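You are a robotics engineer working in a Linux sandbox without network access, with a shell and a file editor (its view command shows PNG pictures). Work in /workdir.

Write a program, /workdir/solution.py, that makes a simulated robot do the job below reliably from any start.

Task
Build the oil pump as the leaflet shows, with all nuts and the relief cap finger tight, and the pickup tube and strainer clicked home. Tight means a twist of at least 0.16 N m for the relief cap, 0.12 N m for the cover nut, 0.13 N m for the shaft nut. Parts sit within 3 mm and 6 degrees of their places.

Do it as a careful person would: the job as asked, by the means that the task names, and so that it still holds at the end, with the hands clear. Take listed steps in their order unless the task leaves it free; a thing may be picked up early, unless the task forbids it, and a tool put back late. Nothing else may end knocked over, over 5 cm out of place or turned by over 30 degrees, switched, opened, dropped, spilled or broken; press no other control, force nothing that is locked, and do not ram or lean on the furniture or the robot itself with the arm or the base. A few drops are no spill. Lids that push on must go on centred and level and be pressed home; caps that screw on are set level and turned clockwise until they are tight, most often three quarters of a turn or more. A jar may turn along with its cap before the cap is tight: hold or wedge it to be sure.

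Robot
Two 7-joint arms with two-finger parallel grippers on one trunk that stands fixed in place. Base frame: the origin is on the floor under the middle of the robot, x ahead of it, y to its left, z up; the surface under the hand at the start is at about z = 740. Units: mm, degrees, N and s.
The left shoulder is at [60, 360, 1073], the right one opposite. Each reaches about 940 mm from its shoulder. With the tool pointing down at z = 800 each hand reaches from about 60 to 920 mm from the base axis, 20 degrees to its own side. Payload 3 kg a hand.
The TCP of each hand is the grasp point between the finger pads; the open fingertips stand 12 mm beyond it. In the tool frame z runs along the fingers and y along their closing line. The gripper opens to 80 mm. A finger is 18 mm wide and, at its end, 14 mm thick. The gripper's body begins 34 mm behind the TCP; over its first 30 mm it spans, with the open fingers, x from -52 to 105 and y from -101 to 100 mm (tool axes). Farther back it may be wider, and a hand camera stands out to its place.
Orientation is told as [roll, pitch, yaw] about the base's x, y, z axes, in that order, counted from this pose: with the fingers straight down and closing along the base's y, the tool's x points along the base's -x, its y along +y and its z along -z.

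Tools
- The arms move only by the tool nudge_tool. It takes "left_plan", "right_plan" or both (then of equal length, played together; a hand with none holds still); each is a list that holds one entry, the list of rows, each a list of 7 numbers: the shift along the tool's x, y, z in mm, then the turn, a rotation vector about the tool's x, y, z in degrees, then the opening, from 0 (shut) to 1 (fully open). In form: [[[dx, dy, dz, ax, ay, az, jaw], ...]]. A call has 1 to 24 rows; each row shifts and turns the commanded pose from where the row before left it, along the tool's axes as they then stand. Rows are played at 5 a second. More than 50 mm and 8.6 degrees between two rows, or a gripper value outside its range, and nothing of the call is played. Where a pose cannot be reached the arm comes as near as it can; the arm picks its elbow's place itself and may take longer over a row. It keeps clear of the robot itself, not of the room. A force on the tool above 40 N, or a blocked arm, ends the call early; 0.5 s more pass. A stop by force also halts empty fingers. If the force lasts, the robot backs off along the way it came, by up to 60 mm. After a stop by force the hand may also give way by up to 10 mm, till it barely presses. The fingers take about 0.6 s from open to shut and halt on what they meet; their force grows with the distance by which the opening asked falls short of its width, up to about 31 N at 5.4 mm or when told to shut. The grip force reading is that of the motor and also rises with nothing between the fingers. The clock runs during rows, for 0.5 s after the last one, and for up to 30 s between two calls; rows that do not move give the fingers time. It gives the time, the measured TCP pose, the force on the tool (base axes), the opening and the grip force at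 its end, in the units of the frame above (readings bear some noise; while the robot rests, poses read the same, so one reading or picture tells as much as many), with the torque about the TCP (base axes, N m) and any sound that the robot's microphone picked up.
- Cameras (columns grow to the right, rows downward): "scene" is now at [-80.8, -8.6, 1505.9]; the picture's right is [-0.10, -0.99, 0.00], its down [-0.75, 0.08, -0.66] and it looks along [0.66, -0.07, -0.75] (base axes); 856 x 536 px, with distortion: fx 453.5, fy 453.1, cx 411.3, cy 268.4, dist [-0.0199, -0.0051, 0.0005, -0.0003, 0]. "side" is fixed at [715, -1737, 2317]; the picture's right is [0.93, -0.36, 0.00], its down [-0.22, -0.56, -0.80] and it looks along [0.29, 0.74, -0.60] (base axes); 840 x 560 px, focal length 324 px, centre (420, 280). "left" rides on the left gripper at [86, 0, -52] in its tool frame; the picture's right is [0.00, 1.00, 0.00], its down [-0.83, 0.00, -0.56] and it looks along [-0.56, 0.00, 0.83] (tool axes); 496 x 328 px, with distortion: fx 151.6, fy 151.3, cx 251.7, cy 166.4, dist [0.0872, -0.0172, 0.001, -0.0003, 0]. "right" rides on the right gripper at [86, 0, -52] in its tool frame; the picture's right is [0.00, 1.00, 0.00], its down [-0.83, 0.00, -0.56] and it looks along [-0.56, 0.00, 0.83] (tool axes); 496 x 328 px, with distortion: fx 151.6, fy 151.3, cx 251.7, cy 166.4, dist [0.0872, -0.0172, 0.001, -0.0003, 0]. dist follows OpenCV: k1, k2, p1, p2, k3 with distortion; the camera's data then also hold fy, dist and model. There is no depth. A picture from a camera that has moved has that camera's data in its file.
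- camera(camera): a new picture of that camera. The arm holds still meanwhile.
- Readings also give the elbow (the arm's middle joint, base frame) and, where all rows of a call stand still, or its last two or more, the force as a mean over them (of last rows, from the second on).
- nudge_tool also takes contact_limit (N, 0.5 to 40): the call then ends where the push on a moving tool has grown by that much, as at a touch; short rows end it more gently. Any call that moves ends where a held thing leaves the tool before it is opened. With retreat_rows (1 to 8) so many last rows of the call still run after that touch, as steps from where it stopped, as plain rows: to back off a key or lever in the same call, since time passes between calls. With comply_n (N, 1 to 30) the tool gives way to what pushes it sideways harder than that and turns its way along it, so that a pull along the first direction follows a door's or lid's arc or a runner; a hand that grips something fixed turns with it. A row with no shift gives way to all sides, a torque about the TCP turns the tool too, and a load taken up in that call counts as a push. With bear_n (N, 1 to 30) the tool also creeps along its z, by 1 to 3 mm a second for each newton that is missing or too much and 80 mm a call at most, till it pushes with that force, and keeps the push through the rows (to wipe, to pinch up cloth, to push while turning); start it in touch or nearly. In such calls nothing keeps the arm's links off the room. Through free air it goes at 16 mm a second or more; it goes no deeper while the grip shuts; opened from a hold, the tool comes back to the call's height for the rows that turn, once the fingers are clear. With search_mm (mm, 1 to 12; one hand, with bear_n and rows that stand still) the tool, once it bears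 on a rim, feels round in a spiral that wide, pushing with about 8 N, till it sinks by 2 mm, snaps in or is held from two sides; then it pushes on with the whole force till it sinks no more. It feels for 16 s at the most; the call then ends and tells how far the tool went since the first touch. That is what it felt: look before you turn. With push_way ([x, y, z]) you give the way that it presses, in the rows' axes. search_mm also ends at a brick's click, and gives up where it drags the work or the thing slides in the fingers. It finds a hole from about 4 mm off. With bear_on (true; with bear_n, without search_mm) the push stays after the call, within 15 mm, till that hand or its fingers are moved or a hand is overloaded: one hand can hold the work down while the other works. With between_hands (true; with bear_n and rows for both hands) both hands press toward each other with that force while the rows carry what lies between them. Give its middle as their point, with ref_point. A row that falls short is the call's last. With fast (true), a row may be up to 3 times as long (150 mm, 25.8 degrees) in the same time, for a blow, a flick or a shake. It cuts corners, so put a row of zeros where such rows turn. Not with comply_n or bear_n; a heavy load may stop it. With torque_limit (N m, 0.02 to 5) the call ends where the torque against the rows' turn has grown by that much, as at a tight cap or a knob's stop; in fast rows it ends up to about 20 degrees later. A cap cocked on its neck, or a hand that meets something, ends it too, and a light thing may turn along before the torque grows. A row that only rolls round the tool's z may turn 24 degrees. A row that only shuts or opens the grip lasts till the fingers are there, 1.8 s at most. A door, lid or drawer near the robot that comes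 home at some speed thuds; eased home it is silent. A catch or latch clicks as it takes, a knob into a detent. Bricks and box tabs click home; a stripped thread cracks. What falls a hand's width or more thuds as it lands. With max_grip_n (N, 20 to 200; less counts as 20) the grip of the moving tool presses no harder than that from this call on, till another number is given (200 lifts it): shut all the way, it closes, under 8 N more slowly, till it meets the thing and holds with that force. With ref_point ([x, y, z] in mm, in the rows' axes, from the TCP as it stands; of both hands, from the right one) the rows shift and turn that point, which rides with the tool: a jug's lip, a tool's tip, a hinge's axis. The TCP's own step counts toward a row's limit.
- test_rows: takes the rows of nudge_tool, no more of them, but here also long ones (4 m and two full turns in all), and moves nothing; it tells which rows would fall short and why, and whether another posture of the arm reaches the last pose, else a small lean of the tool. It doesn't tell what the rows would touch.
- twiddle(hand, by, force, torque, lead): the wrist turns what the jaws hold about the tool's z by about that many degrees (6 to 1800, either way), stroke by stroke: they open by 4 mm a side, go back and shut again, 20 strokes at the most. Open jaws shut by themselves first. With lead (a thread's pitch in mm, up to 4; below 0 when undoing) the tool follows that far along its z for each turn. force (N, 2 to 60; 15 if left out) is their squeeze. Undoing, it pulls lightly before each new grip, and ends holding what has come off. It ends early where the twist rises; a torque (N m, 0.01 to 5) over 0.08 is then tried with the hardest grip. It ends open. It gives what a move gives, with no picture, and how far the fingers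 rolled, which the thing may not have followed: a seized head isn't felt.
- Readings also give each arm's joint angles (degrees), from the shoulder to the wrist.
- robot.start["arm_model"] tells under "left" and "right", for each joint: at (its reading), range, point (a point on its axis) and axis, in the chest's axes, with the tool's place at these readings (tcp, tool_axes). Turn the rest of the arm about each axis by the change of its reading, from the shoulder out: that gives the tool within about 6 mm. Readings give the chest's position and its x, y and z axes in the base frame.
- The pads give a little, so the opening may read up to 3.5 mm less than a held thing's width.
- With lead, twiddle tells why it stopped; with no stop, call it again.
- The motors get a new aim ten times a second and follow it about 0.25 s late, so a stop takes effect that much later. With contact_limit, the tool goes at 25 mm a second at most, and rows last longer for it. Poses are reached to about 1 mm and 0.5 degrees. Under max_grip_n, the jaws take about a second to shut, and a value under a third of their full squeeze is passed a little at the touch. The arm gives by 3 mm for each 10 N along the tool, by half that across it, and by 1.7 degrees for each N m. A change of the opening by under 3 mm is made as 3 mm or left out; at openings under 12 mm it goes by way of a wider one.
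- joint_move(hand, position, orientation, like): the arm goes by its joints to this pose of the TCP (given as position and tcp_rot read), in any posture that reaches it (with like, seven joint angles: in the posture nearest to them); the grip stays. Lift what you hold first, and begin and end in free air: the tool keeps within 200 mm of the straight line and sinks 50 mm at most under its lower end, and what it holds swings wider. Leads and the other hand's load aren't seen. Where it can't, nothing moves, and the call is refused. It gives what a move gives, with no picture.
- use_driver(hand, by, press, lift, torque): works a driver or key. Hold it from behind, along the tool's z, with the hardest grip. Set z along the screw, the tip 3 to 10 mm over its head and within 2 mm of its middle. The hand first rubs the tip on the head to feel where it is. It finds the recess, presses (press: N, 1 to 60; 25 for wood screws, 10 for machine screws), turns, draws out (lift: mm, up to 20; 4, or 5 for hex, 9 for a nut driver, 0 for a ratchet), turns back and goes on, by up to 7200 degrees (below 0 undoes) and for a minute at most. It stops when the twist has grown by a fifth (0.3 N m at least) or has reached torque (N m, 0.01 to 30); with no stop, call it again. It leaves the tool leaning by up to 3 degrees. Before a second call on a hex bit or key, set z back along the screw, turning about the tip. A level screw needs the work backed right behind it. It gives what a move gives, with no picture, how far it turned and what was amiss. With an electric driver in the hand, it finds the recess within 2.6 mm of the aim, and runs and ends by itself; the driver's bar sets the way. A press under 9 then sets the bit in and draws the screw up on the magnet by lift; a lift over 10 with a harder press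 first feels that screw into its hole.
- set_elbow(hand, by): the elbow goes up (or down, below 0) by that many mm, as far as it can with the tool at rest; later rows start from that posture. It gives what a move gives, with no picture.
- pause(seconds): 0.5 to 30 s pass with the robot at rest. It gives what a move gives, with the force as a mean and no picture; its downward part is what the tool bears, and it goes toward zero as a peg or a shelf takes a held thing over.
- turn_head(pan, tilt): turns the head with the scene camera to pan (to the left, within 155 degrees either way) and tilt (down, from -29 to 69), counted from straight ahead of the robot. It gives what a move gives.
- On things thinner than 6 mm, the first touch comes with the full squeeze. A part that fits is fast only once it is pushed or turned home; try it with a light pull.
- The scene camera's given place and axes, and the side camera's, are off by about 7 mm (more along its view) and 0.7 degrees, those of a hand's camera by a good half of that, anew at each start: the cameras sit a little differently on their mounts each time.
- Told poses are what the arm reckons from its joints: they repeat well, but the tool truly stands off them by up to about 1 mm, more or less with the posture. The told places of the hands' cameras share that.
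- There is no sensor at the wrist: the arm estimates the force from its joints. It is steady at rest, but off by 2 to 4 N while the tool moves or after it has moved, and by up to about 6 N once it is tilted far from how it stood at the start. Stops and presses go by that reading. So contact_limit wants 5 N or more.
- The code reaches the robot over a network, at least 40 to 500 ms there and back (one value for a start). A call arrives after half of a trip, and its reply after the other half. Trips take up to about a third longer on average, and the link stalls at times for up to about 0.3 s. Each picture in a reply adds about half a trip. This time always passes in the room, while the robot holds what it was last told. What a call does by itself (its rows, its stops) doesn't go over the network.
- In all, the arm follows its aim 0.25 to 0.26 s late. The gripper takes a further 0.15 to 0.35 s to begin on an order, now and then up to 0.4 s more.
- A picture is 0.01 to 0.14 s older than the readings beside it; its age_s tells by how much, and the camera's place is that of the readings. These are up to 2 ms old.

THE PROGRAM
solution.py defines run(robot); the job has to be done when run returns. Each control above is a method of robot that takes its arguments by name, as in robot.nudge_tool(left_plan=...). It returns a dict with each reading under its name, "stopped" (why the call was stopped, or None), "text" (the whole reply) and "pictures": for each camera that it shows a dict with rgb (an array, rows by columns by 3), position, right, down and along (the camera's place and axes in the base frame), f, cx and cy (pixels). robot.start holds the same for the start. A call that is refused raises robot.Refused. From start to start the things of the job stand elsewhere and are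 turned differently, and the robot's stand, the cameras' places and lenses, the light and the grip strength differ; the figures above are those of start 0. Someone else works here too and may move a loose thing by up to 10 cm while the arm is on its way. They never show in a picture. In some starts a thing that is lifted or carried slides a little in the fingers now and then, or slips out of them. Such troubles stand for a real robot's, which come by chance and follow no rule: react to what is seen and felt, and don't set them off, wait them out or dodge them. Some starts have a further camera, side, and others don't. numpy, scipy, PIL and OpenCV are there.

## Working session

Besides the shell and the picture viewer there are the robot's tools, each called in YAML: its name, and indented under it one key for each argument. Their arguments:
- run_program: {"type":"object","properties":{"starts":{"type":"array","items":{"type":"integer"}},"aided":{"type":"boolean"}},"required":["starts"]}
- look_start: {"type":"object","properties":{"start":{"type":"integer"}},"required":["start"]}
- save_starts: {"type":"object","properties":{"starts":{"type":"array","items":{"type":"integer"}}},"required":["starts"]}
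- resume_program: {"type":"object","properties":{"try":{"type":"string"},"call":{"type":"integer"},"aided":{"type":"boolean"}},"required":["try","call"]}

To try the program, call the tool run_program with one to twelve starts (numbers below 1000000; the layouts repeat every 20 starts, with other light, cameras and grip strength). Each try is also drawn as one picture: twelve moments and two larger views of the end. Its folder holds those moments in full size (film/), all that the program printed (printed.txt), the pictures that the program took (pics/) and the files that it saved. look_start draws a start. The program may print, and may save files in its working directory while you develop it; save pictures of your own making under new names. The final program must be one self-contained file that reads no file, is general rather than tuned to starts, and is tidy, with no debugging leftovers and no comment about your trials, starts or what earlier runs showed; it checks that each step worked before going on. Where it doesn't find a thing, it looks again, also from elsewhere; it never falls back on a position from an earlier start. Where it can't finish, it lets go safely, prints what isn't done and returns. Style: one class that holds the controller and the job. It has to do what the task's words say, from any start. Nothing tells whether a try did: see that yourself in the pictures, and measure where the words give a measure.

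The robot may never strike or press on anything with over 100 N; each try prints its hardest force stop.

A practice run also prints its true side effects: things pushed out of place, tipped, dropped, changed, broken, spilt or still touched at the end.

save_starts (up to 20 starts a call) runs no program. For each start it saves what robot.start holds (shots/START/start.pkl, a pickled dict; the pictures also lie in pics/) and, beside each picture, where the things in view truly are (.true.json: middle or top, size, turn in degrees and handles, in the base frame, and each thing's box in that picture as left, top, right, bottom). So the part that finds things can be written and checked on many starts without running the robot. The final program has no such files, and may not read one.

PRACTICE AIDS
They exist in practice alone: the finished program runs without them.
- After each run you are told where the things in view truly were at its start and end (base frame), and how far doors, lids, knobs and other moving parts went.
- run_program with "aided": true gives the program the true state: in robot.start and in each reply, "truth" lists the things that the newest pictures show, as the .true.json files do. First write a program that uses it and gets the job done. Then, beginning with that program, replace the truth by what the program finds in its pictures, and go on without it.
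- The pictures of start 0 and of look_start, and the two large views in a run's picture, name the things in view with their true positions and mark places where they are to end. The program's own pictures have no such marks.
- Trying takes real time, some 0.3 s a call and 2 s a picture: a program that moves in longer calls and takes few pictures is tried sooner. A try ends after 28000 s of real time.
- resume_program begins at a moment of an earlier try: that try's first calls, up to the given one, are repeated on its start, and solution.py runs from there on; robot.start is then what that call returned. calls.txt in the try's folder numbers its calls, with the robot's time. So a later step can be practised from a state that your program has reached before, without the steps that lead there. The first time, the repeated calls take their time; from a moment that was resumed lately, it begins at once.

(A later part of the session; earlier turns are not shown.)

```bash
cd /workdir; cat src/80_job.py
```

```text
    # ----------------------------------------------------------------------- taking and setting down

    def seat_goal(self, seat):
        """Where a part is held when it is home, or when it is let go to sink home by itself."""
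        part = make_part(seat.name, placed(self.body, [*seat.place, 0]), self.body[2], 0, seat.foot + seat.drop)
        return goal_for(part, seat.period, seat.sweeps, 1 if seat.thread else 58.5 if seat.name == "tube" else 27)

    def free_spots(self, part, near):
        """Places on the bench with room all round for a part, those first that are near and easy to reach."""
        cells = survey_grid(TABLE)[::15, ::15][ndimage.binary_erosion(self.bench, iterations=45)[::15, ::15]]
        things = [self.pump_pieces()] + [pieces_of(other) for other in self.loose if other is not part]
        cells = [cell for cell in cells if not any(covers(thing, cell, part.kind.radius + 45) for thing in things)]
        costs = [apart(cell, near) / 300 + sum(min(strain(hand, pose_at(cell + 30 * UP, 0)), 2) for hand in HANDS)
                 + sum(covers(thing, cell, part.kind.radius + 80) for thing in things) / 2 for cell in cells]
        spots_found = []
        for index in np.argsort(costs):
            if all(apart(cells[index], other) > 70 for other in spots_found):
                spots_found.append(cells[index])
        return spots_found[:8]

    def stopovers(self, part, near):
        """Goals on the bench for a part: first those that leave it standing, then those that right it part of the way."""
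        tilts = [77.1] if part.name == "tube" else [0] + [tilt for tilt in part.kind.lies if tilt < part.tilt]
        for tilt, spot in itertools.product(tilts, self.free_spots(part, near)):
            if tilt == 0 and part.name != "cover":
                yield goal_for(make_part(part.name, spot))
            else:
                yield from (goal_for(make_part(part.name, spot, yaw, tilt), 360) for yaw in (180, 135, 225, 90, 270, 0))

    def next_move(self, part, seat, hands=HANDS):
        """The plan that takes a part to its seat or, to spare a leaning grip, to a better place on the bench."""
        solids, home = {hand: self.obstacles(hand, part) for hand in HANDS}, self.seat_goal(seat)
        plan = plan_move(hands, part, home, solids)
        if plan is None or plan.lean > 2:
            for goal in self.stopovers(part, middle_of(part)):
                relay = plan_move(hands, part, goal, solids)
                if relay is None or (plan and relay.lean >= plan.lean):
                    continue
                onward = plan_move(HANDS, goal, home, solids)
                if (onward and onward.lean <= 2) or (goal.tilt and part.name != "tube"):
                    return Record(**vars(relay), direct=False)
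        return plan and Record(**vars(plan), direct=True)

    def choose(self, seat):
        """The loose part for a seat that is easiest to bring there, and the plan for it."""
        if self.lost_at is not None or not any(part.name == seat.name for part in self.loose):
            self.search()
        parts = [part for part in self.loose if part.name == seat.name]
        plans = [(part, plan) for part in parts for plan in [self.next_move(part, seat)] if plan]
        if not plans:
            for part in parts:
                self.lose(part)
            raise Mishap("there is no way to take it" if parts else "it was not found")
        return min(plans, key=lambda choice: (not choice[1].direct, choice[1].cost))

    def fetch(self, seat):
        """Takes up the part for a seat, by way of the bench if need be, and returns the plan for putting it in."""
        for _ in range(4):
            part, plan = self.choose(seat)
            if plan.direct and seat.name in BULKY:
                self.locate_body(plan.hand, plan.put[3])
            for sure in (False, True):
                part = self.inspect(plan.hand, part, plan.pick[3])
                plan = self.next_move(part, seat, [plan.hand])
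                if plan is None or self.hover(plan, part) or sure:
                    break
            if plan:
                self.grasp(plan, part)
                if plan.direct:
                    return plan
                self.set_down(plan.hand, plan.goal, plan.put[3])
        raise Mishap("there is no way to take it")

    def hover(self, plan, part):
        """Takes the open hand over a part and tells whether the part is still there."""
        self.travel(plan.hand, shifted(plan.pick, (top_of(part) + 29 - plan.pick[2]) * UP), part.kind.opening)
        found = match_part([self.look(plan.hand)], part, 12)
        return found.score > 0.3 and apart(found.foot, part.foot) < 3

    def grasp(self, plan, part):
        hand, pick = plan.hand, plan.pick
        if self.move(hand, pick, step=5, contact_limit=8) and self.pose(hand)[2] > pick[2] + 2:
            self.lose(part)
            raise Mishap("the fingers met something on their way down")
        self.set_jaws(hand, 0)
        if abs(self.reading(hand, "grip_width") - part.kind.width) > 2.5:
            self.set_jaws(hand, part.kind.opening)
            self.lose(part)
            raise Mishap("the fingers did not close on it")
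        self.forget(part)
        self.held[hand] = in_hand(part, pose_at(self.pose(hand)[:3], *pick[3:]))

    def release(self, hand, part):
        self.held[hand] = None
        if self.opening[hand] == 0:
            self.set_jaws(hand, KINDS[part.name].release)

    def set_down(self, hand, goal, yaw):
        """Stands or lays the part in a hand on the bench."""
        put = put_near(self.held[hand], goal, yaw)
        self.travel(hand, shifted(put, 14 * UP))
        self.lower(hand, put[2] - 4)
        axes = axes_of(put) @ self.held[hand].axes
        self.loose.append(make_part(goal.name, middle_of(goal), bearing(axes[:, 0] + axes[:, 2]), goal.tilt))
        self.release(hand, goal)

    def recover(self, hand):
        """Frees a hand after a mishap; what it holds goes back on the bench."""
        if not self.held[hand] and self.opening[hand] == 0 and self.reading(hand, "grip_width") > 5:
            self.set_jaws(hand, min(self.reading(hand, "grip_width") + 11, 80))
        if self.pose(hand)[2] < 900:
            self.shift(hand, 30 * UP, step=8)
        if self.held[hand]:
            self.begun, solids = None, self.obstacles(hand)
            for goal in self.stopovers(self.held[hand], self.pose(hand)):
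                put = best_put(hand, self.held[hand], goal, solids, {})[1]
                if put is not None:
                    self.set_down(hand, goal, put[3])
                    break

    # ----------------------------------------------------------------------- fitting

    def feel_for_hole(self, hand):
        """Lets the part in a hand feel round for its hole; tells whether it sank or is held from two sides."""
        start = self.pose(hand)
        self.play(hand, [(self.aim[hand], 0)] * 3, bear_n=10, search_mm=3.5, push_way=(-axes_of(start)[2]).tolist())
        self.aim[hand] = self.pose(hand)
        return self.pose(hand)[2] < start[2] - 1.5 or apart(self.pose(hand), start) < 1.2

    def wind_down(self, hand, put, sweep):
        """Turns a gear to and fro under a light push till it sinks into mesh, or over the flats of its shaft."""
        touch, pivot = self.aim[hand], self.aim[hand][:3] + axes_of(self.aim[hand]) @ self.held[hand].foot
        steps = np.linspace(0, sweep, sweep // 25 + 1)
        for turn in steps[1:] if put[3] - touch[3] < sweep / 2 else steps[-2::-1]:
            self.move(hand, shifted(swivel(touch, pivot, put[3] - turn), -3.5 * UP), turn=4)
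            if self.pose(hand)[2] < touch[2] - 2.2:
                return
        self.move(hand, lifted(self.aim[hand], self.pose(hand)[2] + 2))

    def insert(self, hand, seat, put, sweep):
        """Lowers the part in a hand into its place, as far as it goes without force."""
        end, in_hole = put[2] + seat.thread, False
        self.move(hand, shifted(put, (seat.entry + 4 - seat.foot - seat.drop) * UP), step=4, contact_limit=7)
        for attempt in range(6):
            self.lower(hand, end - 2.5 * (not seat.drop))
            left = self.pose(hand)[2] - end
            if left < 1.5 or (in_hole and left < 7):
                return
            if seat.keyed and attempt % 3 < 2 and left < seat.keyed - seat.foot + 6:
                self.wind_down(hand, put, sweep)
            else:
                in_hole = self.feel_for_hole(hand)
        raise Mishap("it did not go in")

    def feel_top(self, hand, seat):
        """Sets the fingertips on a part that the hand has let go, and returns how far above its seat it stands."""
        sort, start = KINDS[seat.name], self.aim[hand]
        place = placed(self.body, [*np.add(seat.place, sort.hold[:2]), seat.foot + sort.height + 12.3])
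        opening, solids = (sort.width - 8) * (sort.width > 20), self.obstacles(hand)
        points = gripper_points(opening)
        poses = [pose_at(place, start[3] + turn, pitch) for pitch in (0, start[4]) for turn in (0, 30, -30, 60, -60)]
        touch = min(poses, key=lambda pose: strain(hand, pose) + crowding(points, pose, solids)
                    + np.abs(pose - start)[3] / 20 + abs(pose[4]) / 4)
        touch[2] += 9 * np.sin(np.radians(abs(touch[4])))
        above = shifted(touch, 12 * UP)
        self.play(hand, [(lifted(start, above[2]), self.opening[hand]), (above, self.opening[hand])])
        self.set_jaws(hand, opening)
        self.lower(hand, touch[2] - 5)
        return self.pose(hand)[2] - touch[2]

    def press_home(self, hand, most):
        """Pushes down, by no more than most, till something clicks or the push is a firm one, and eases off."""
        start = self.pose(hand)[2]
        for _ in range(int(most / 2) + 6):
            if ("snap" in self.sounds or self.pose(hand)[2] < start - most or self.shift(hand, -2 * UP)
                    or self.reading(hand, "contact_force")[2] > 31):
                break
        self.move(hand, lifted(self.aim[hand], self.pose(hand)[2]))

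    def push_home(self, hand, seat):
        """Lets go of a part in its place and makes sure that it is home."""
        if seat.clicks:
            self.press_home(hand, 7)
        self.release(hand, seat)
        if seat.drop:
            return
        proud = self.feel_top(hand, seat)
        if proud > 1.5 or (seat.clicks and "snap" not in self.sounds):
            before = self.pose(hand)[2]
            self.press_home(hand, proud + 3)
            proud -= before - self.pose(hand)[2]
        self.begun.proud = proud
        if abs(proud) > 3 or (seat.clicks and "snap" not in self.sounds):
            raise Mishap(f"it stands {proud:.0f} mm off its seat")

    def take_again(self, seat):
        """Grips the part anew that was left in its place before it was home."""
        plan, sort = self.begun, KINDS[seat.name]
        self.locate_body(plan.hand, plan.put[3])
        plan.put = put_near(plan.held, self.seat_goal(seat), plan.put[3])
        grip = shifted(plan.put, max(plan.proud, 0) * UP)
        self.travel(plan.hand, lifted(grip, max(grip[2], seat.foot + sort.height) + 30), sort.release)
        self.move(plan.hand, grip, step=4, contact_limit=7)
        self.set_jaws(plan.hand, 0)
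        if self.reading(plan.hand, "grip_width") < sort.width - 3:
            self.begun, self.lost_at = None, grip[:3] if self.lost_at is None else self.lost_at
            raise Mishap("it is not in its place")
        self.lost_at = None

    def fit(self, seat):
        """Brings a part to its seat, or goes on with one that was left there, and makes sure that it is home."""
        fresh = self.begun is None
        if fresh:
            plan = self.fetch(seat)
            if seat.name not in BULKY:
                self.locate_body(plan.hand, plan.put[3])
            plan.held, plan.proud, self.sounds = self.held[plan.hand], 0.0, ""
            plan.put = put_near(plan.held, self.seat_goal(seat), plan.put[3])
            self.travel(plan.hand, shifted(plan.put, (seat.top + 12 - seat.foot - seat.drop) * UP))
            self.begun = plan
        else:
            plan = self.begun
            self.take_again(seat)
        if fresh or not seat.thread:
            self.held[plan.hand] = plan.held
            self.insert(plan.hand, seat, plan.put, plan.sweep)
        if seat.thread:
            self.screw(plan.hand, seat, plan.put, plan.sweep, fresh)
        else:
            self.push_home(plan.hand, seat)
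        self.begun = None

    # ----------------------------------------------------------------------- screwing

    def run_down(self, hand, seat, put, sweep, next_yaw):
        """Starts a nut on its thread and spins it to a little short of its seat, with its flats set for the next yaw.

        The strokes give way to the side force, so that the hand finds the thread's axis, which is returned.
        """
        def turned_on(pose, angle):
            return shifted(yawed(pose, -angle), -PITCH * angle / 360 * UP)

        total, jaw = (seat.thread / PITCH - 0.15) * 360, KINDS[seat.name].release
        total -= (total - put[3] + next_yaw) % 60
        axis = self.pose(hand)[:3] + axes_of(put) @ self.held[hand].foot
        pressed = pose_at(self.aim[hand][:3] - 3 * UP, put[3])
        self.move(hand, pressed, turned_on(pressed, sweep), turn=12)
        self.held[hand] = None
        for done in np.arange(sweep, total - 1, sweep):
            axis = axis + 0.07 * np.clip(self.reading(hand, "contact_force"), -10, 10)
            start = pose_at(at_height(axis, put[2] + seat.thread - PITCH * done / 360 + 1), put[3])
            end = turned_on(start, min(sweep, total - done))
            if self.play(hand, [(self.aim[hand], jaw), (start, jaw), (start, 0), (end, 0)], turn=24, torque_limit=0.4):
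                break
            if self.reading(hand, "grip_width") < KINDS[seat.name].width - 3:
                raise Mishap("it has come off its thread")
        return axis

    def tighten(self, hand, seat, start, sweep, strokes):
        """Turns a nut in short steps from a start pose on, till it holds its twist with some to spare.

        The twist is the fall of the wrist's moment as the fingers open.
        """
        sort = KINDS[seat.name]
        for _ in range(strokes):
            self.move(hand, start, opening=sort.release, turn=8 if start[4] else 24)
            slack = self.reading(hand, "moment")[2]
            for turn in range(12, sweep + 1, 12):
                shut = [(self.aim[hand], 0)] * (self.opening[hand] > 0)
                self.play(hand, shut + [(yawed(start, -turn), 0)])
                wider = self.reading(hand, "grip_width") - sort.width
                if wider < -3:
                    raise Mishap("it has come off its thread")
                if self.reading(hand, "moment")[2] - slack > seat.twist or wider > 0.4:
                    self.call("pause", seconds=0.5)
                    loaded = self.reading(hand, "moment")[2]
                    self.set_jaws(hand, sort.release)
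                    slack = self.reading(hand, "moment")[2]
                    if loaded - slack > seat.twist * (1.15 if 0.4 < wider < 3 else 1.5):
                        return
            if self.opening[hand] == 0:
                self.set_jaws(hand, sort.release)
        raise Mishap("it did not get tight")

    def screw(self, hand, seat, put, sweep, fresh):
        """Screws a nut tight; a fresh one is still at the top of its thread."""
        way = self.plan_bracing() if seat.name == "shaft nut" else None
        axis = self.run_down(hand, seat, put, sweep, way.start[3] if way else put[3]) if fresh else put[:3]
        self.release(hand, seat)
        if way is None:
            self.tighten(hand, seat, pose_at(at_height(axis, put[2] + 0.3), put[3]), sweep, 3 * 360 // sweep)
            return
        inward = axes_of(way.brace)[:, 2]
        self.travel(way.holder, shifted(way.brace, -40 * inward), 0)
        self.move(way.holder, shifted(way.brace, -8 * inward), step=5, contact_limit=10)
        self.move(way.holder, shifted(way.brace, 6 * inward), step=2, contact_limit=6)
        self.play(way.holder, [(self.aim[way.holder], 0)] * 3, bear_n=20, bear_on=True)
        try:
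            self.follow(way.turner, self.route(way.turner, shifted(way.start, 25 * UP), 33), 33)
            self.tighten(way.turner, seat, way.start, 60, 18)
        finally:
            self.set_jaws(way.turner, 33)
            self.park(way.turner)
            self.follow(way.holder, [shifted(self.aim[way.holder], -45 * inward)])

    def plan_bracing(self):
        shaft = placed(self.body, [*LONG_SHAFT, 0])
        way = min((bracing(holder, shaft, -yaw * SIDE[holder], self.obstacles(holder))
                   for holder in HANDS for yaw in range(60, 121, 10)), key=lambda way: way.cost)
        if way.cost == np.inf:
            raise Mishap("there is no room to hold the drive gear")
        return way

    # ----------------------------------------------------------------------- the job

    def attempt(self, step, name):
        """Tries a step several times; tells whether it worked."""
        for _ in range(9):
            try:
                step()
                return True
            except (Mishap, self.robot.Refused) as trouble:
                print(f"{name}: {trouble}")
            for hand in set(HANDS) - self.parked:
                try:
                    self.recover(hand)
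                except (Mishap, self.robot.Refused) as trouble:
                    print(f"{name}: {trouble}")
        return False

    def build(self):
        if self.attempt(self.survey, "survey"):
            for seat in SEATS:
                if not self.attempt(functools.partial(self.fit, seat), seat.name):
                    break
                self.fitted.append(seat)
        for hand in sorted(HANDS, key=lambda hand: hand in self.parked):
            self.attempt(functools.partial(self.park, hand), f"{hand} arm")
        left = [seat.name for seat in SEATS[len(self.fitted):]]
        print("Not fitted: " + ", ".join(left) if left else "The pump is built.")


def run(robot):
    PumpBuilder(robot).build()
```

```bash
cd /workdir; cat src/20_pic.py src/30_body.py src/45_close.py
```

```text
# --------------------------------------------------------------------------- pictures

def make_view(picture, tool=None):
    """A picture with its camera and its colour maps; tool gives the axes of a hand that bears it."""
    rgb = picture["rgb"].astype(np.float32)
    view = Record(rgb=rgb, tool=tool,
                  told_place=np.array(picture["position"], float),
                  told_axes=np.array([picture["right"], picture["down"], picture["along"]], float),
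                  focal=np.array([picture["f"], picture.get("fy", picture["f"])]),
                  centre=np.array([picture["cx"], picture["cy"]]),
                  dist=np.array(picture.get("dist", np.zeros(5)), float),
                  clear=np.ones(rgb.shape[:2], np.float32))
    view.place, view.axes = view.told_place, view.told_axes
    return view


def remount(view, error):
    """Corrects a hand camera for its mounting error (shift and turn in the tool's axes)."""
    view.place = view.told_place + view.tool @ error[:3]
    view.axes = view.told_axes @ turned(view.tool @ error[3:]).T


def project(view, points):
    """The pixels of points; points behind or far beside the camera land outside the picture."""
    local = (np.asarray(points, float) - view.place) @ view.axes.T
    depth = np.maximum(local[..., 2], 1e-3)
    x, y = local[..., 0] / depth, local[..., 1] / depth
    r2 = np.minimum(x * x + y * y, 4.0)
    k1, k2, p1, p2, k3 = view.dist
    gain = 1 + r2 * (k1 + r2 * (k2 + r2 * k3))
    bent = np.stack([x * gain + 2 * p1 * x * y + p2 * (r2 + 2 * x * x),
                     y * gain + p1 * (r2 + 2 * y * y) + 2 * p2 * x * y], -1)
    return np.clip(bent * view.focal + view.centre, -3000, 3000)


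def sample(image, pixels, outside=0.0):
    """The image's values at pixels of any shape."""
    flat = pixels.reshape(-1, 2).astype(np.float32)
    grid = np.resize(flat, (len(flat) // 1024 + 1, 1024, 2))
    values = cv2.remap(image, grid, None, cv2.INTER_LINEAR, borderValue=(outside,) * 4)
    return values.reshape(-1, *image.shape[2:])[:len(flat)].reshape(pixels.shape[:-1] + image.shape[2:])


def level_grid(centre, half_x, half_y, step, z):
    """Points on a level grid, indexed by x, then y."""
    xs, ys = np.arange(-half_x, half_x + step / 2, step), np.arange(-half_y, half_y + step / 2, step)
    return np.stack(np.broadcast_arrays(centre[0] + xs[:, None], centre[1] + ys[None], z), -1)


def ramp(value, zero, one):
    return np.clip((value - zero) / (one - zero), 0, 1).astype(np.float32)


def add_colour_maps(view):
    """Adds the maps that tell the materials apart; all are relative to the bench's own colour."""
    logs = np.log(cv2.GaussianBlur(view.rgb, (0, 0), 0.7) + 6)
    red, green, blue = logs[..., 0], logs[..., 1], logs[..., 2]
    greenness, warmth, light = green - (red + blue) / 2, red - blue, logs.mean(-1)
    bench = (greenness > 0.09) & (np.abs(warmth + 0.1) < 0.25)
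    if bench.mean() < 0.02:
        bench = greenness >= np.quantile(greenness, 0.9)
    view.bench_colour = np.median(view.rgb[bench], 0)
    view.green = greenness / np.median(greenness[bench])
    view.warm = warmth - np.median(warmth[bench]) - 0.12
    view.light = light - np.median(light[bench])
    view.orange = red - green - np.median((red - green)[bench]) - 0.21
    view.maps = {"grey": ramp(view.green, 0.8, 0.3) * ramp(np.abs(view.warm), 0.4, 0.2),
                 "warm": ramp(view.warm, 0.15, 0.5),
                 "blue": ramp(view.warm, -0.3, -0.65)}
    view.thing = np.maximum(ramp(view.green, 0.8, 0.3), view.maps["warm"])
    return view


def find_pattern(image, grid, pattern, half, yaws, noise):
    """The pose (x, y, yaw) at which a pattern best correlates with an image over a level grid."""
    step = grid[1, 0, 0] - grid[0, 0, 0]
    radius = step * np.ceil(np.hypot(*half) / step)
    offsets = level_grid((0, 0), radius, radius, step, 0.0)
    image, best = image.astype(np.float32), (None, -1.0)
    for yaw in yaws:
        own = offsets @ about_z(yaw)
        window = ((np.abs(own[..., 0]) <= half[0]) & (np.abs(own[..., 1]) <= half[1])).astype(np.float32)
        window /= window.sum()
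        values = pattern(own)
        values = values - (values * window).sum()
        kernel = values * window / np.sqrt((values ** 2 * window).sum())
        variance = cv2.filter2D(image ** 2, -1, window) - cv2.filter2D(image, -1, window) ** 2
        match = cv2.filter2D(image, -1, kernel.astype(np.float32)) / np.sqrt(np.maximum(variance, 0) + noise ** 2)
        if match.max() > best[1]:
            best = np.array([*grid.reshape(-1, 3)[match.argmax(), :2], yaw]), float(match.max())
    return best


def circle(x, y, z, radius, count=24):
    """An outline: rows of place, outward direction and tangent."""
    out = heading(np.arange(count) * 360.0 / count)
    return np.stack([[x, y, z] + radius * out, out, np.cross(UP, out)], 1)


def rectangle(half_x, half_y, z, corner, step=6.0):
    """The straight parts of a rounded rectangle's outline."""
    rows = []
    for angle, (reach, half) in zip((0, 90, 180, 270), ((half_x, half_y), (half_y, half_x)) * 2):
        out, along = heading(angle), heading(angle + 90)
        rows += [(reach * out + s * along + z * UP, out, along)
                 for s in np.linspace(corner - half, half - corner, int(2 * (half - corner) / step) + 1)]
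    return np.array(rows)


def hole(*arguments):
    """A circle whose inside is the empty side."""
    return circle(*arguments) * [[1], [-1], [1]]


def outline_at(pose, outline):
    moved = outline @ about_z(pose[2]).T
    moved[:, 0, :2] += pose[:2]
    return moved


def find_edges(view, image, outline, reach):
    """Where, across each point of an outline, the image falls most steeply outward.

    Returns the edge's pixels, its normals in the picture and how far the image falls per pixel.
    """
    pixels = project(view, outline[:, 0])
    along = project(view, outline[:, 0] + 0.1 * outline[:, 2]) - pixels
    normals = along[:, ::-1] * [1, -1] / (np.linalg.norm(along, axis=1, keepdims=True) + 1e-9)
    outward = project(view, outline[:, 0] + 0.1 * outline[:, 1]) - pixels
    normals *= np.sign((normals * outward).sum(1, keepdims=True))
    steps = np.arange(-reach - 2, reach + 2.01, 0.25)
    across = pixels[:, None] + steps[:, None] * normals[:, None]
    profile = sample(image, across)
    fall, steps = (profile[:, :-6] - profile[:, 6:]) / 1.5, steps[3:-3]
    best = np.argmax(fall * np.exp(-0.5 * (steps / reach) ** 2), 1)
    peak = np.take_along_axis(fall, best[:, None], 1)
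    near = np.abs(steps - steps[best, None]) < 1.6
    weights = np.maximum(fall - 0.6 * peak, 0) * near + 1e-9 * near
    offset = (weights * steps).sum(1) / weights.sum(1)
    seen = sample(view.clear, across[:, ::4]).min(1) > 0.99
    return pixels + offset[:, None] * normals, normals, np.where(seen, peak[:, 0], np.nan)


def fit_outlines(views, images, outlines, start, spread, reaches, contrast):
    """Finds the parameters for which outlines(parameters), one for each view, lie on the images' edges.

    spread is how far each parameter is expected to be off. Returns the parameters and the share
    of the visible outline that found its edge.
    """
    start, spread = np.array(start, float), np.array(spread, float)
    found = start.copy()

    def misses(parameters):
        return np.concatenate([((project(view, outline[:, 0]) - pixels) * normals).sum(1) for
                               view, outline, (pixels, normals, _) in zip(views, outlines(parameters), edges)])

    for reach in reaches:
        edges = [find_edges(*row, reach) for row in zip(views, images, outlines(found))]
        fall = np.concatenate([edge[2] for edge in edges])
        trust = ramp(np.nan_to_num(fall), 0.3 * contrast, contrast)
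        miss = misses(found)
        slope = np.stack([(misses(found + 0.01 * step) - miss) / 0.01 for step in np.diag(spread)], 1)
        change = np.zeros(len(found))
        for width in (reach, reach / 2, reach / 4, reach / 4):
            weight = trust / (1 + ((miss + slope @ change) / width) ** 2) / 0.5 ** 2
            change = -np.linalg.solve(slope.T * weight @ slope + np.eye(len(found)),
                                      slope.T * weight @ miss + (found - start) / spread)
        found += change * spread
    on_edge = (np.abs(misses(found)) < 1.0) & (trust > 0.3)
    return found, on_edge.sum() / max(np.isfinite(fall).sum(), 0.3 * len(fall))


# --------------------------------------------------------------------------- the pump's body
# Its frame has the origin in the middle of the gasket and x toward the relief valve.

FACE = 780.3
DOWEL_HOLES = ((-54.0, 0.0), (54.0, -9.0))
STUDS = ((57.0, 39.0), (-57.0, -39.0), (-57.0, 39.0), (57.0, -39.0))
LONG_SHAFT, SHORT_SHAFT = (-17.5, 0.0), (17.5, 0.0)
RELIEF, PORT = (98.0, 0.0), (15.0, 33.0)
CAVITY = ((*LONG_SHAFT, 21.8), (*SHORT_SHAFT, 21.8), (6.0, 24.2, 10.0), (0.0, -21.4, 8.0))


def in_cavity(points, margin=0.0):
    return np.any([np.hypot(points[..., 0] - x, points[..., 1] - y) < r + margin for x, y, r in CAVITY], 0)


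def gasket_outline():
    cavity = np.concatenate([hole(x, y, FACE, r, int(2 * r)) for x, y, r in CAVITY])
    rim = [row for row in cavity if sum(apart(row[0], c) < c[2] + 2.5 for c in CAVITY) == 1]
    return np.concatenate([rectangle(69.6, 51.4, FACE, 10), rim] + [hole(*h, FACE, 5.3, 10) for h in DOWEL_HOLES])


GASKET = gasket_outline()


def gasket_image(view):
    return (view.rgb[..., 1] - 0.7 * view.rgb[..., 0]) / view.bench_colour[1]


def gasket_pattern(points):
    inside = (np.abs(points[..., 0]) < 69.6) & (np.abs(points[..., 1]) < 51.4)
    holes = np.any([np.hypot(points[..., 0] - x, points[..., 1] - y) < 5.3 for x, y in DOWEL_HOLES + STUDS], 0)
    return np.where(inside, np.where(in_cavity(points) | holes, -0.3, 1.0), 0.0)


def find_gasket(view, centre, half):
    """The rough pose of the body, but for half a turn, and how well it matches the picture."""
    grid = level_grid(centre, *half, 3.0, FACE)
    image = np.minimum(sample(gasket_image(view), project(view, grid), 0.5), 1.6)
    return find_pattern(image, grid, gasket_pattern, (81, 63), range(0, 180, 4), 0.05)


def gasket_pose(view, body, reach):
    """The body's exact pose, which lies within reach of the given one, and the share of the gasket that was found."""
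    if reach:
        rough = find_gasket(view, body, (reach + 90, reach + 90))[0]
        body = [*rough[:2], body[2] + wrap(rough[2] - body[2], 180)]
    return fit_outlines([view], [gasket_image(view)], lambda pose: [outline_at(pose, GASKET)], body, (5, 5, 3),
                        (6, 4, 3, 2, 2), 0.08)


def calibrate(views, body):
    """The mounting error of a hand's camera and the body's pose, from several views of the gasket."""
    def outlines(parameters):
        for view in views:
            remount(view, parameters[3:])
        return [outline_at(parameters[:3], GASKET)] * len(views)

    images = [gasket_image(view) for view in views]
    fits = [fit_outlines(views, images, outlines, [*np.add(body, (0, 0, half)), 0, 0, 0, 0, 0, 0],
                         [10, 10, 3, 4, 4, 4, 0.5, 0.5, 0.5], (12, 9, 6, 4, 3, 2, 2), 0.08) for half in (0, 180)]
    found, share = max(fits, key=lambda fit: fit[1])
    return found[3:], found[:3], share


# --------------------------------------------------------------------------- a part from close by

def cover_outline(z):
    holes = [hole(*place, z + 10, 5.7, 12) for place in STUDS] + [hole(*place, z + 10, 5.4, 12) for place in DOWEL_HOLES]
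    bores = [hole(*place, z + 22, 10.2) for place in (LONG_SHAFT, SHORT_SHAFT)] + [hole(*PORT, z + 24, 9.3)]
    return np.concatenate([rectangle(70, 52, z + 10, 10)] + holes + bores)


def best_of(views, parts, reach, seen=None):
    return max((match_part(views, part, reach, seen, 2.0) for part in parts), key=lambda part: part.score)


def variants(part, turns=(0,), tilts=(0,)):
    return [make_part(part.name, middle_of(part), part.yaw + turn, part.tilt + tilt, part.floor)
            for turn in turns for tilt in tilts]


def hexagon_yaw(view, part):
    """The turn of a nut, from how sharply the picture changes across the edges of its top."""
    yaws, share = np.arange(0.0, 60.0, 2.0), np.linspace(0.08, 0.92, 9)[:, None]
    corners = (part.kind.shape[1][0, 0] - 0.3) * heading(yaws[:, None] + np.arange(0, 361, 60))
    edges = corners[:, :-1, None] * (1 - share) + corners[:, 1:, None] * share
    pixels = project(view, along_axis(part, part.kind.height) + edges)
    along = pixels[:, :, -1:] - pixels[:, :, :1]
    along /= np.linalg.norm(along, axis=-1, keepdims=True)
    across, image = along[..., ::-1] * [1, -1], np.dstack([view.light, view.maps[part.kind.colour]])
    change = [sum(np.linalg.norm(sample(image, pixels + k * across + 0.6 * way)
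                                 - sample(image, pixels + k * across - 0.6 * way), axis=-1) for k in (-0.6, 0, 0.6))
              for way in (across, along)]
    energy = (np.sqrt(change[0]) - np.sqrt(change[1])).sum((1, 2))
    return bearing(np.maximum(energy - np.median(energy), 0) ** 2 @ heading(6 * yaws)) / 6


def slot_pose(view, part):
    """The place and turn of the drive gear's slot."""
    def darkness(points):
        return -ramp(np.maximum(np.linalg.norm(points, axis=-1) - 7.4, np.abs(points[..., 1]) - 5.4), 0.4, -0.4)

    grid = level_grid(part.foot, 16, 16, 0.4, part.foot[2] + part.kind.height - 0.5)
    image = sample(view.light, project(view, grid))
    return find_pattern(np.minimum(image, np.median(image)), grid, darkness, (10, 10), np.arange(0, 180, 1.5), 0.02)[0]


def cover_pose(views, pose, z, spread):
    """The pose of the cover with its foot at this height, and the share of its outline that was found."""
    outline = cover_outline(z)
    return fit_outlines(views, [view.light for view in views], lambda pose: [outline_at(pose, outline)] * len(views),
                        pose, spread, (6, 4, 3, 2, 2), 0.1)


def covered_pose(view, body, reach, seats):
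    """As gasket_pose, for a body that bears the cover and, on that, the parts of these seats."""
    if reach:
        grid = level_grid(body, reach + 90, reach + 90, 3.0, FACE + 10)
        rough = find_pattern(sample(view.maps["grey"], project(view, grid)), grid,
                             lambda points: 1.0 * (np.abs(points[..., :2]) < (70, 52)).all(-1), (85, 67),
                             body[2] + np.arange(-45, 46, 3), 0.1)
        body = rough[0]
    hide(view, [placed(body, piece) for seat in seats for piece in seat.pieces])
    return cover_pose([view], body, FACE + 0.2, (4, 4, 3))


def refine(view, part):
    """A part's exact place and turn from a picture taken close above it."""
    if part.tilt % 180:
        for step in (3.0, 1.0):
            tilts = step * np.arange(-2, 5) if part.name == "tube" and step > 1 else [0]
            part = best_of([view], variants(part, step * np.arange(-3, 4), tilts), 8)
        return part
    seen = teeth(31, 32) if part.kind.period == 36 else None
    turns = np.arange(0, part.kind.period, 3.0 if seen else 2.0) if part.kind.period in (36, 60) else [0]
    found = best_of([view], variants(part, turns), 8, seen)
    pose = np.array([*found.foot[:2], found.yaw])
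    if "nut" in part.name:
        pose[2] = hexagon_yaw(view, found)
    elif part.name == "drive gear":
        pose = slot_pose(view, found)
    elif part.name == "cover":
        pose = max((cover_pose([view], pose + [0, 0, half], part.floor, (4, 4, 3)) for half in (0, 180)),
                   key=lambda fit: fit[1])[0]
    return Record(**{**vars(make_part(part.name, pose, pose[2], part.tilt, part.floor)), "score": found.score})
```

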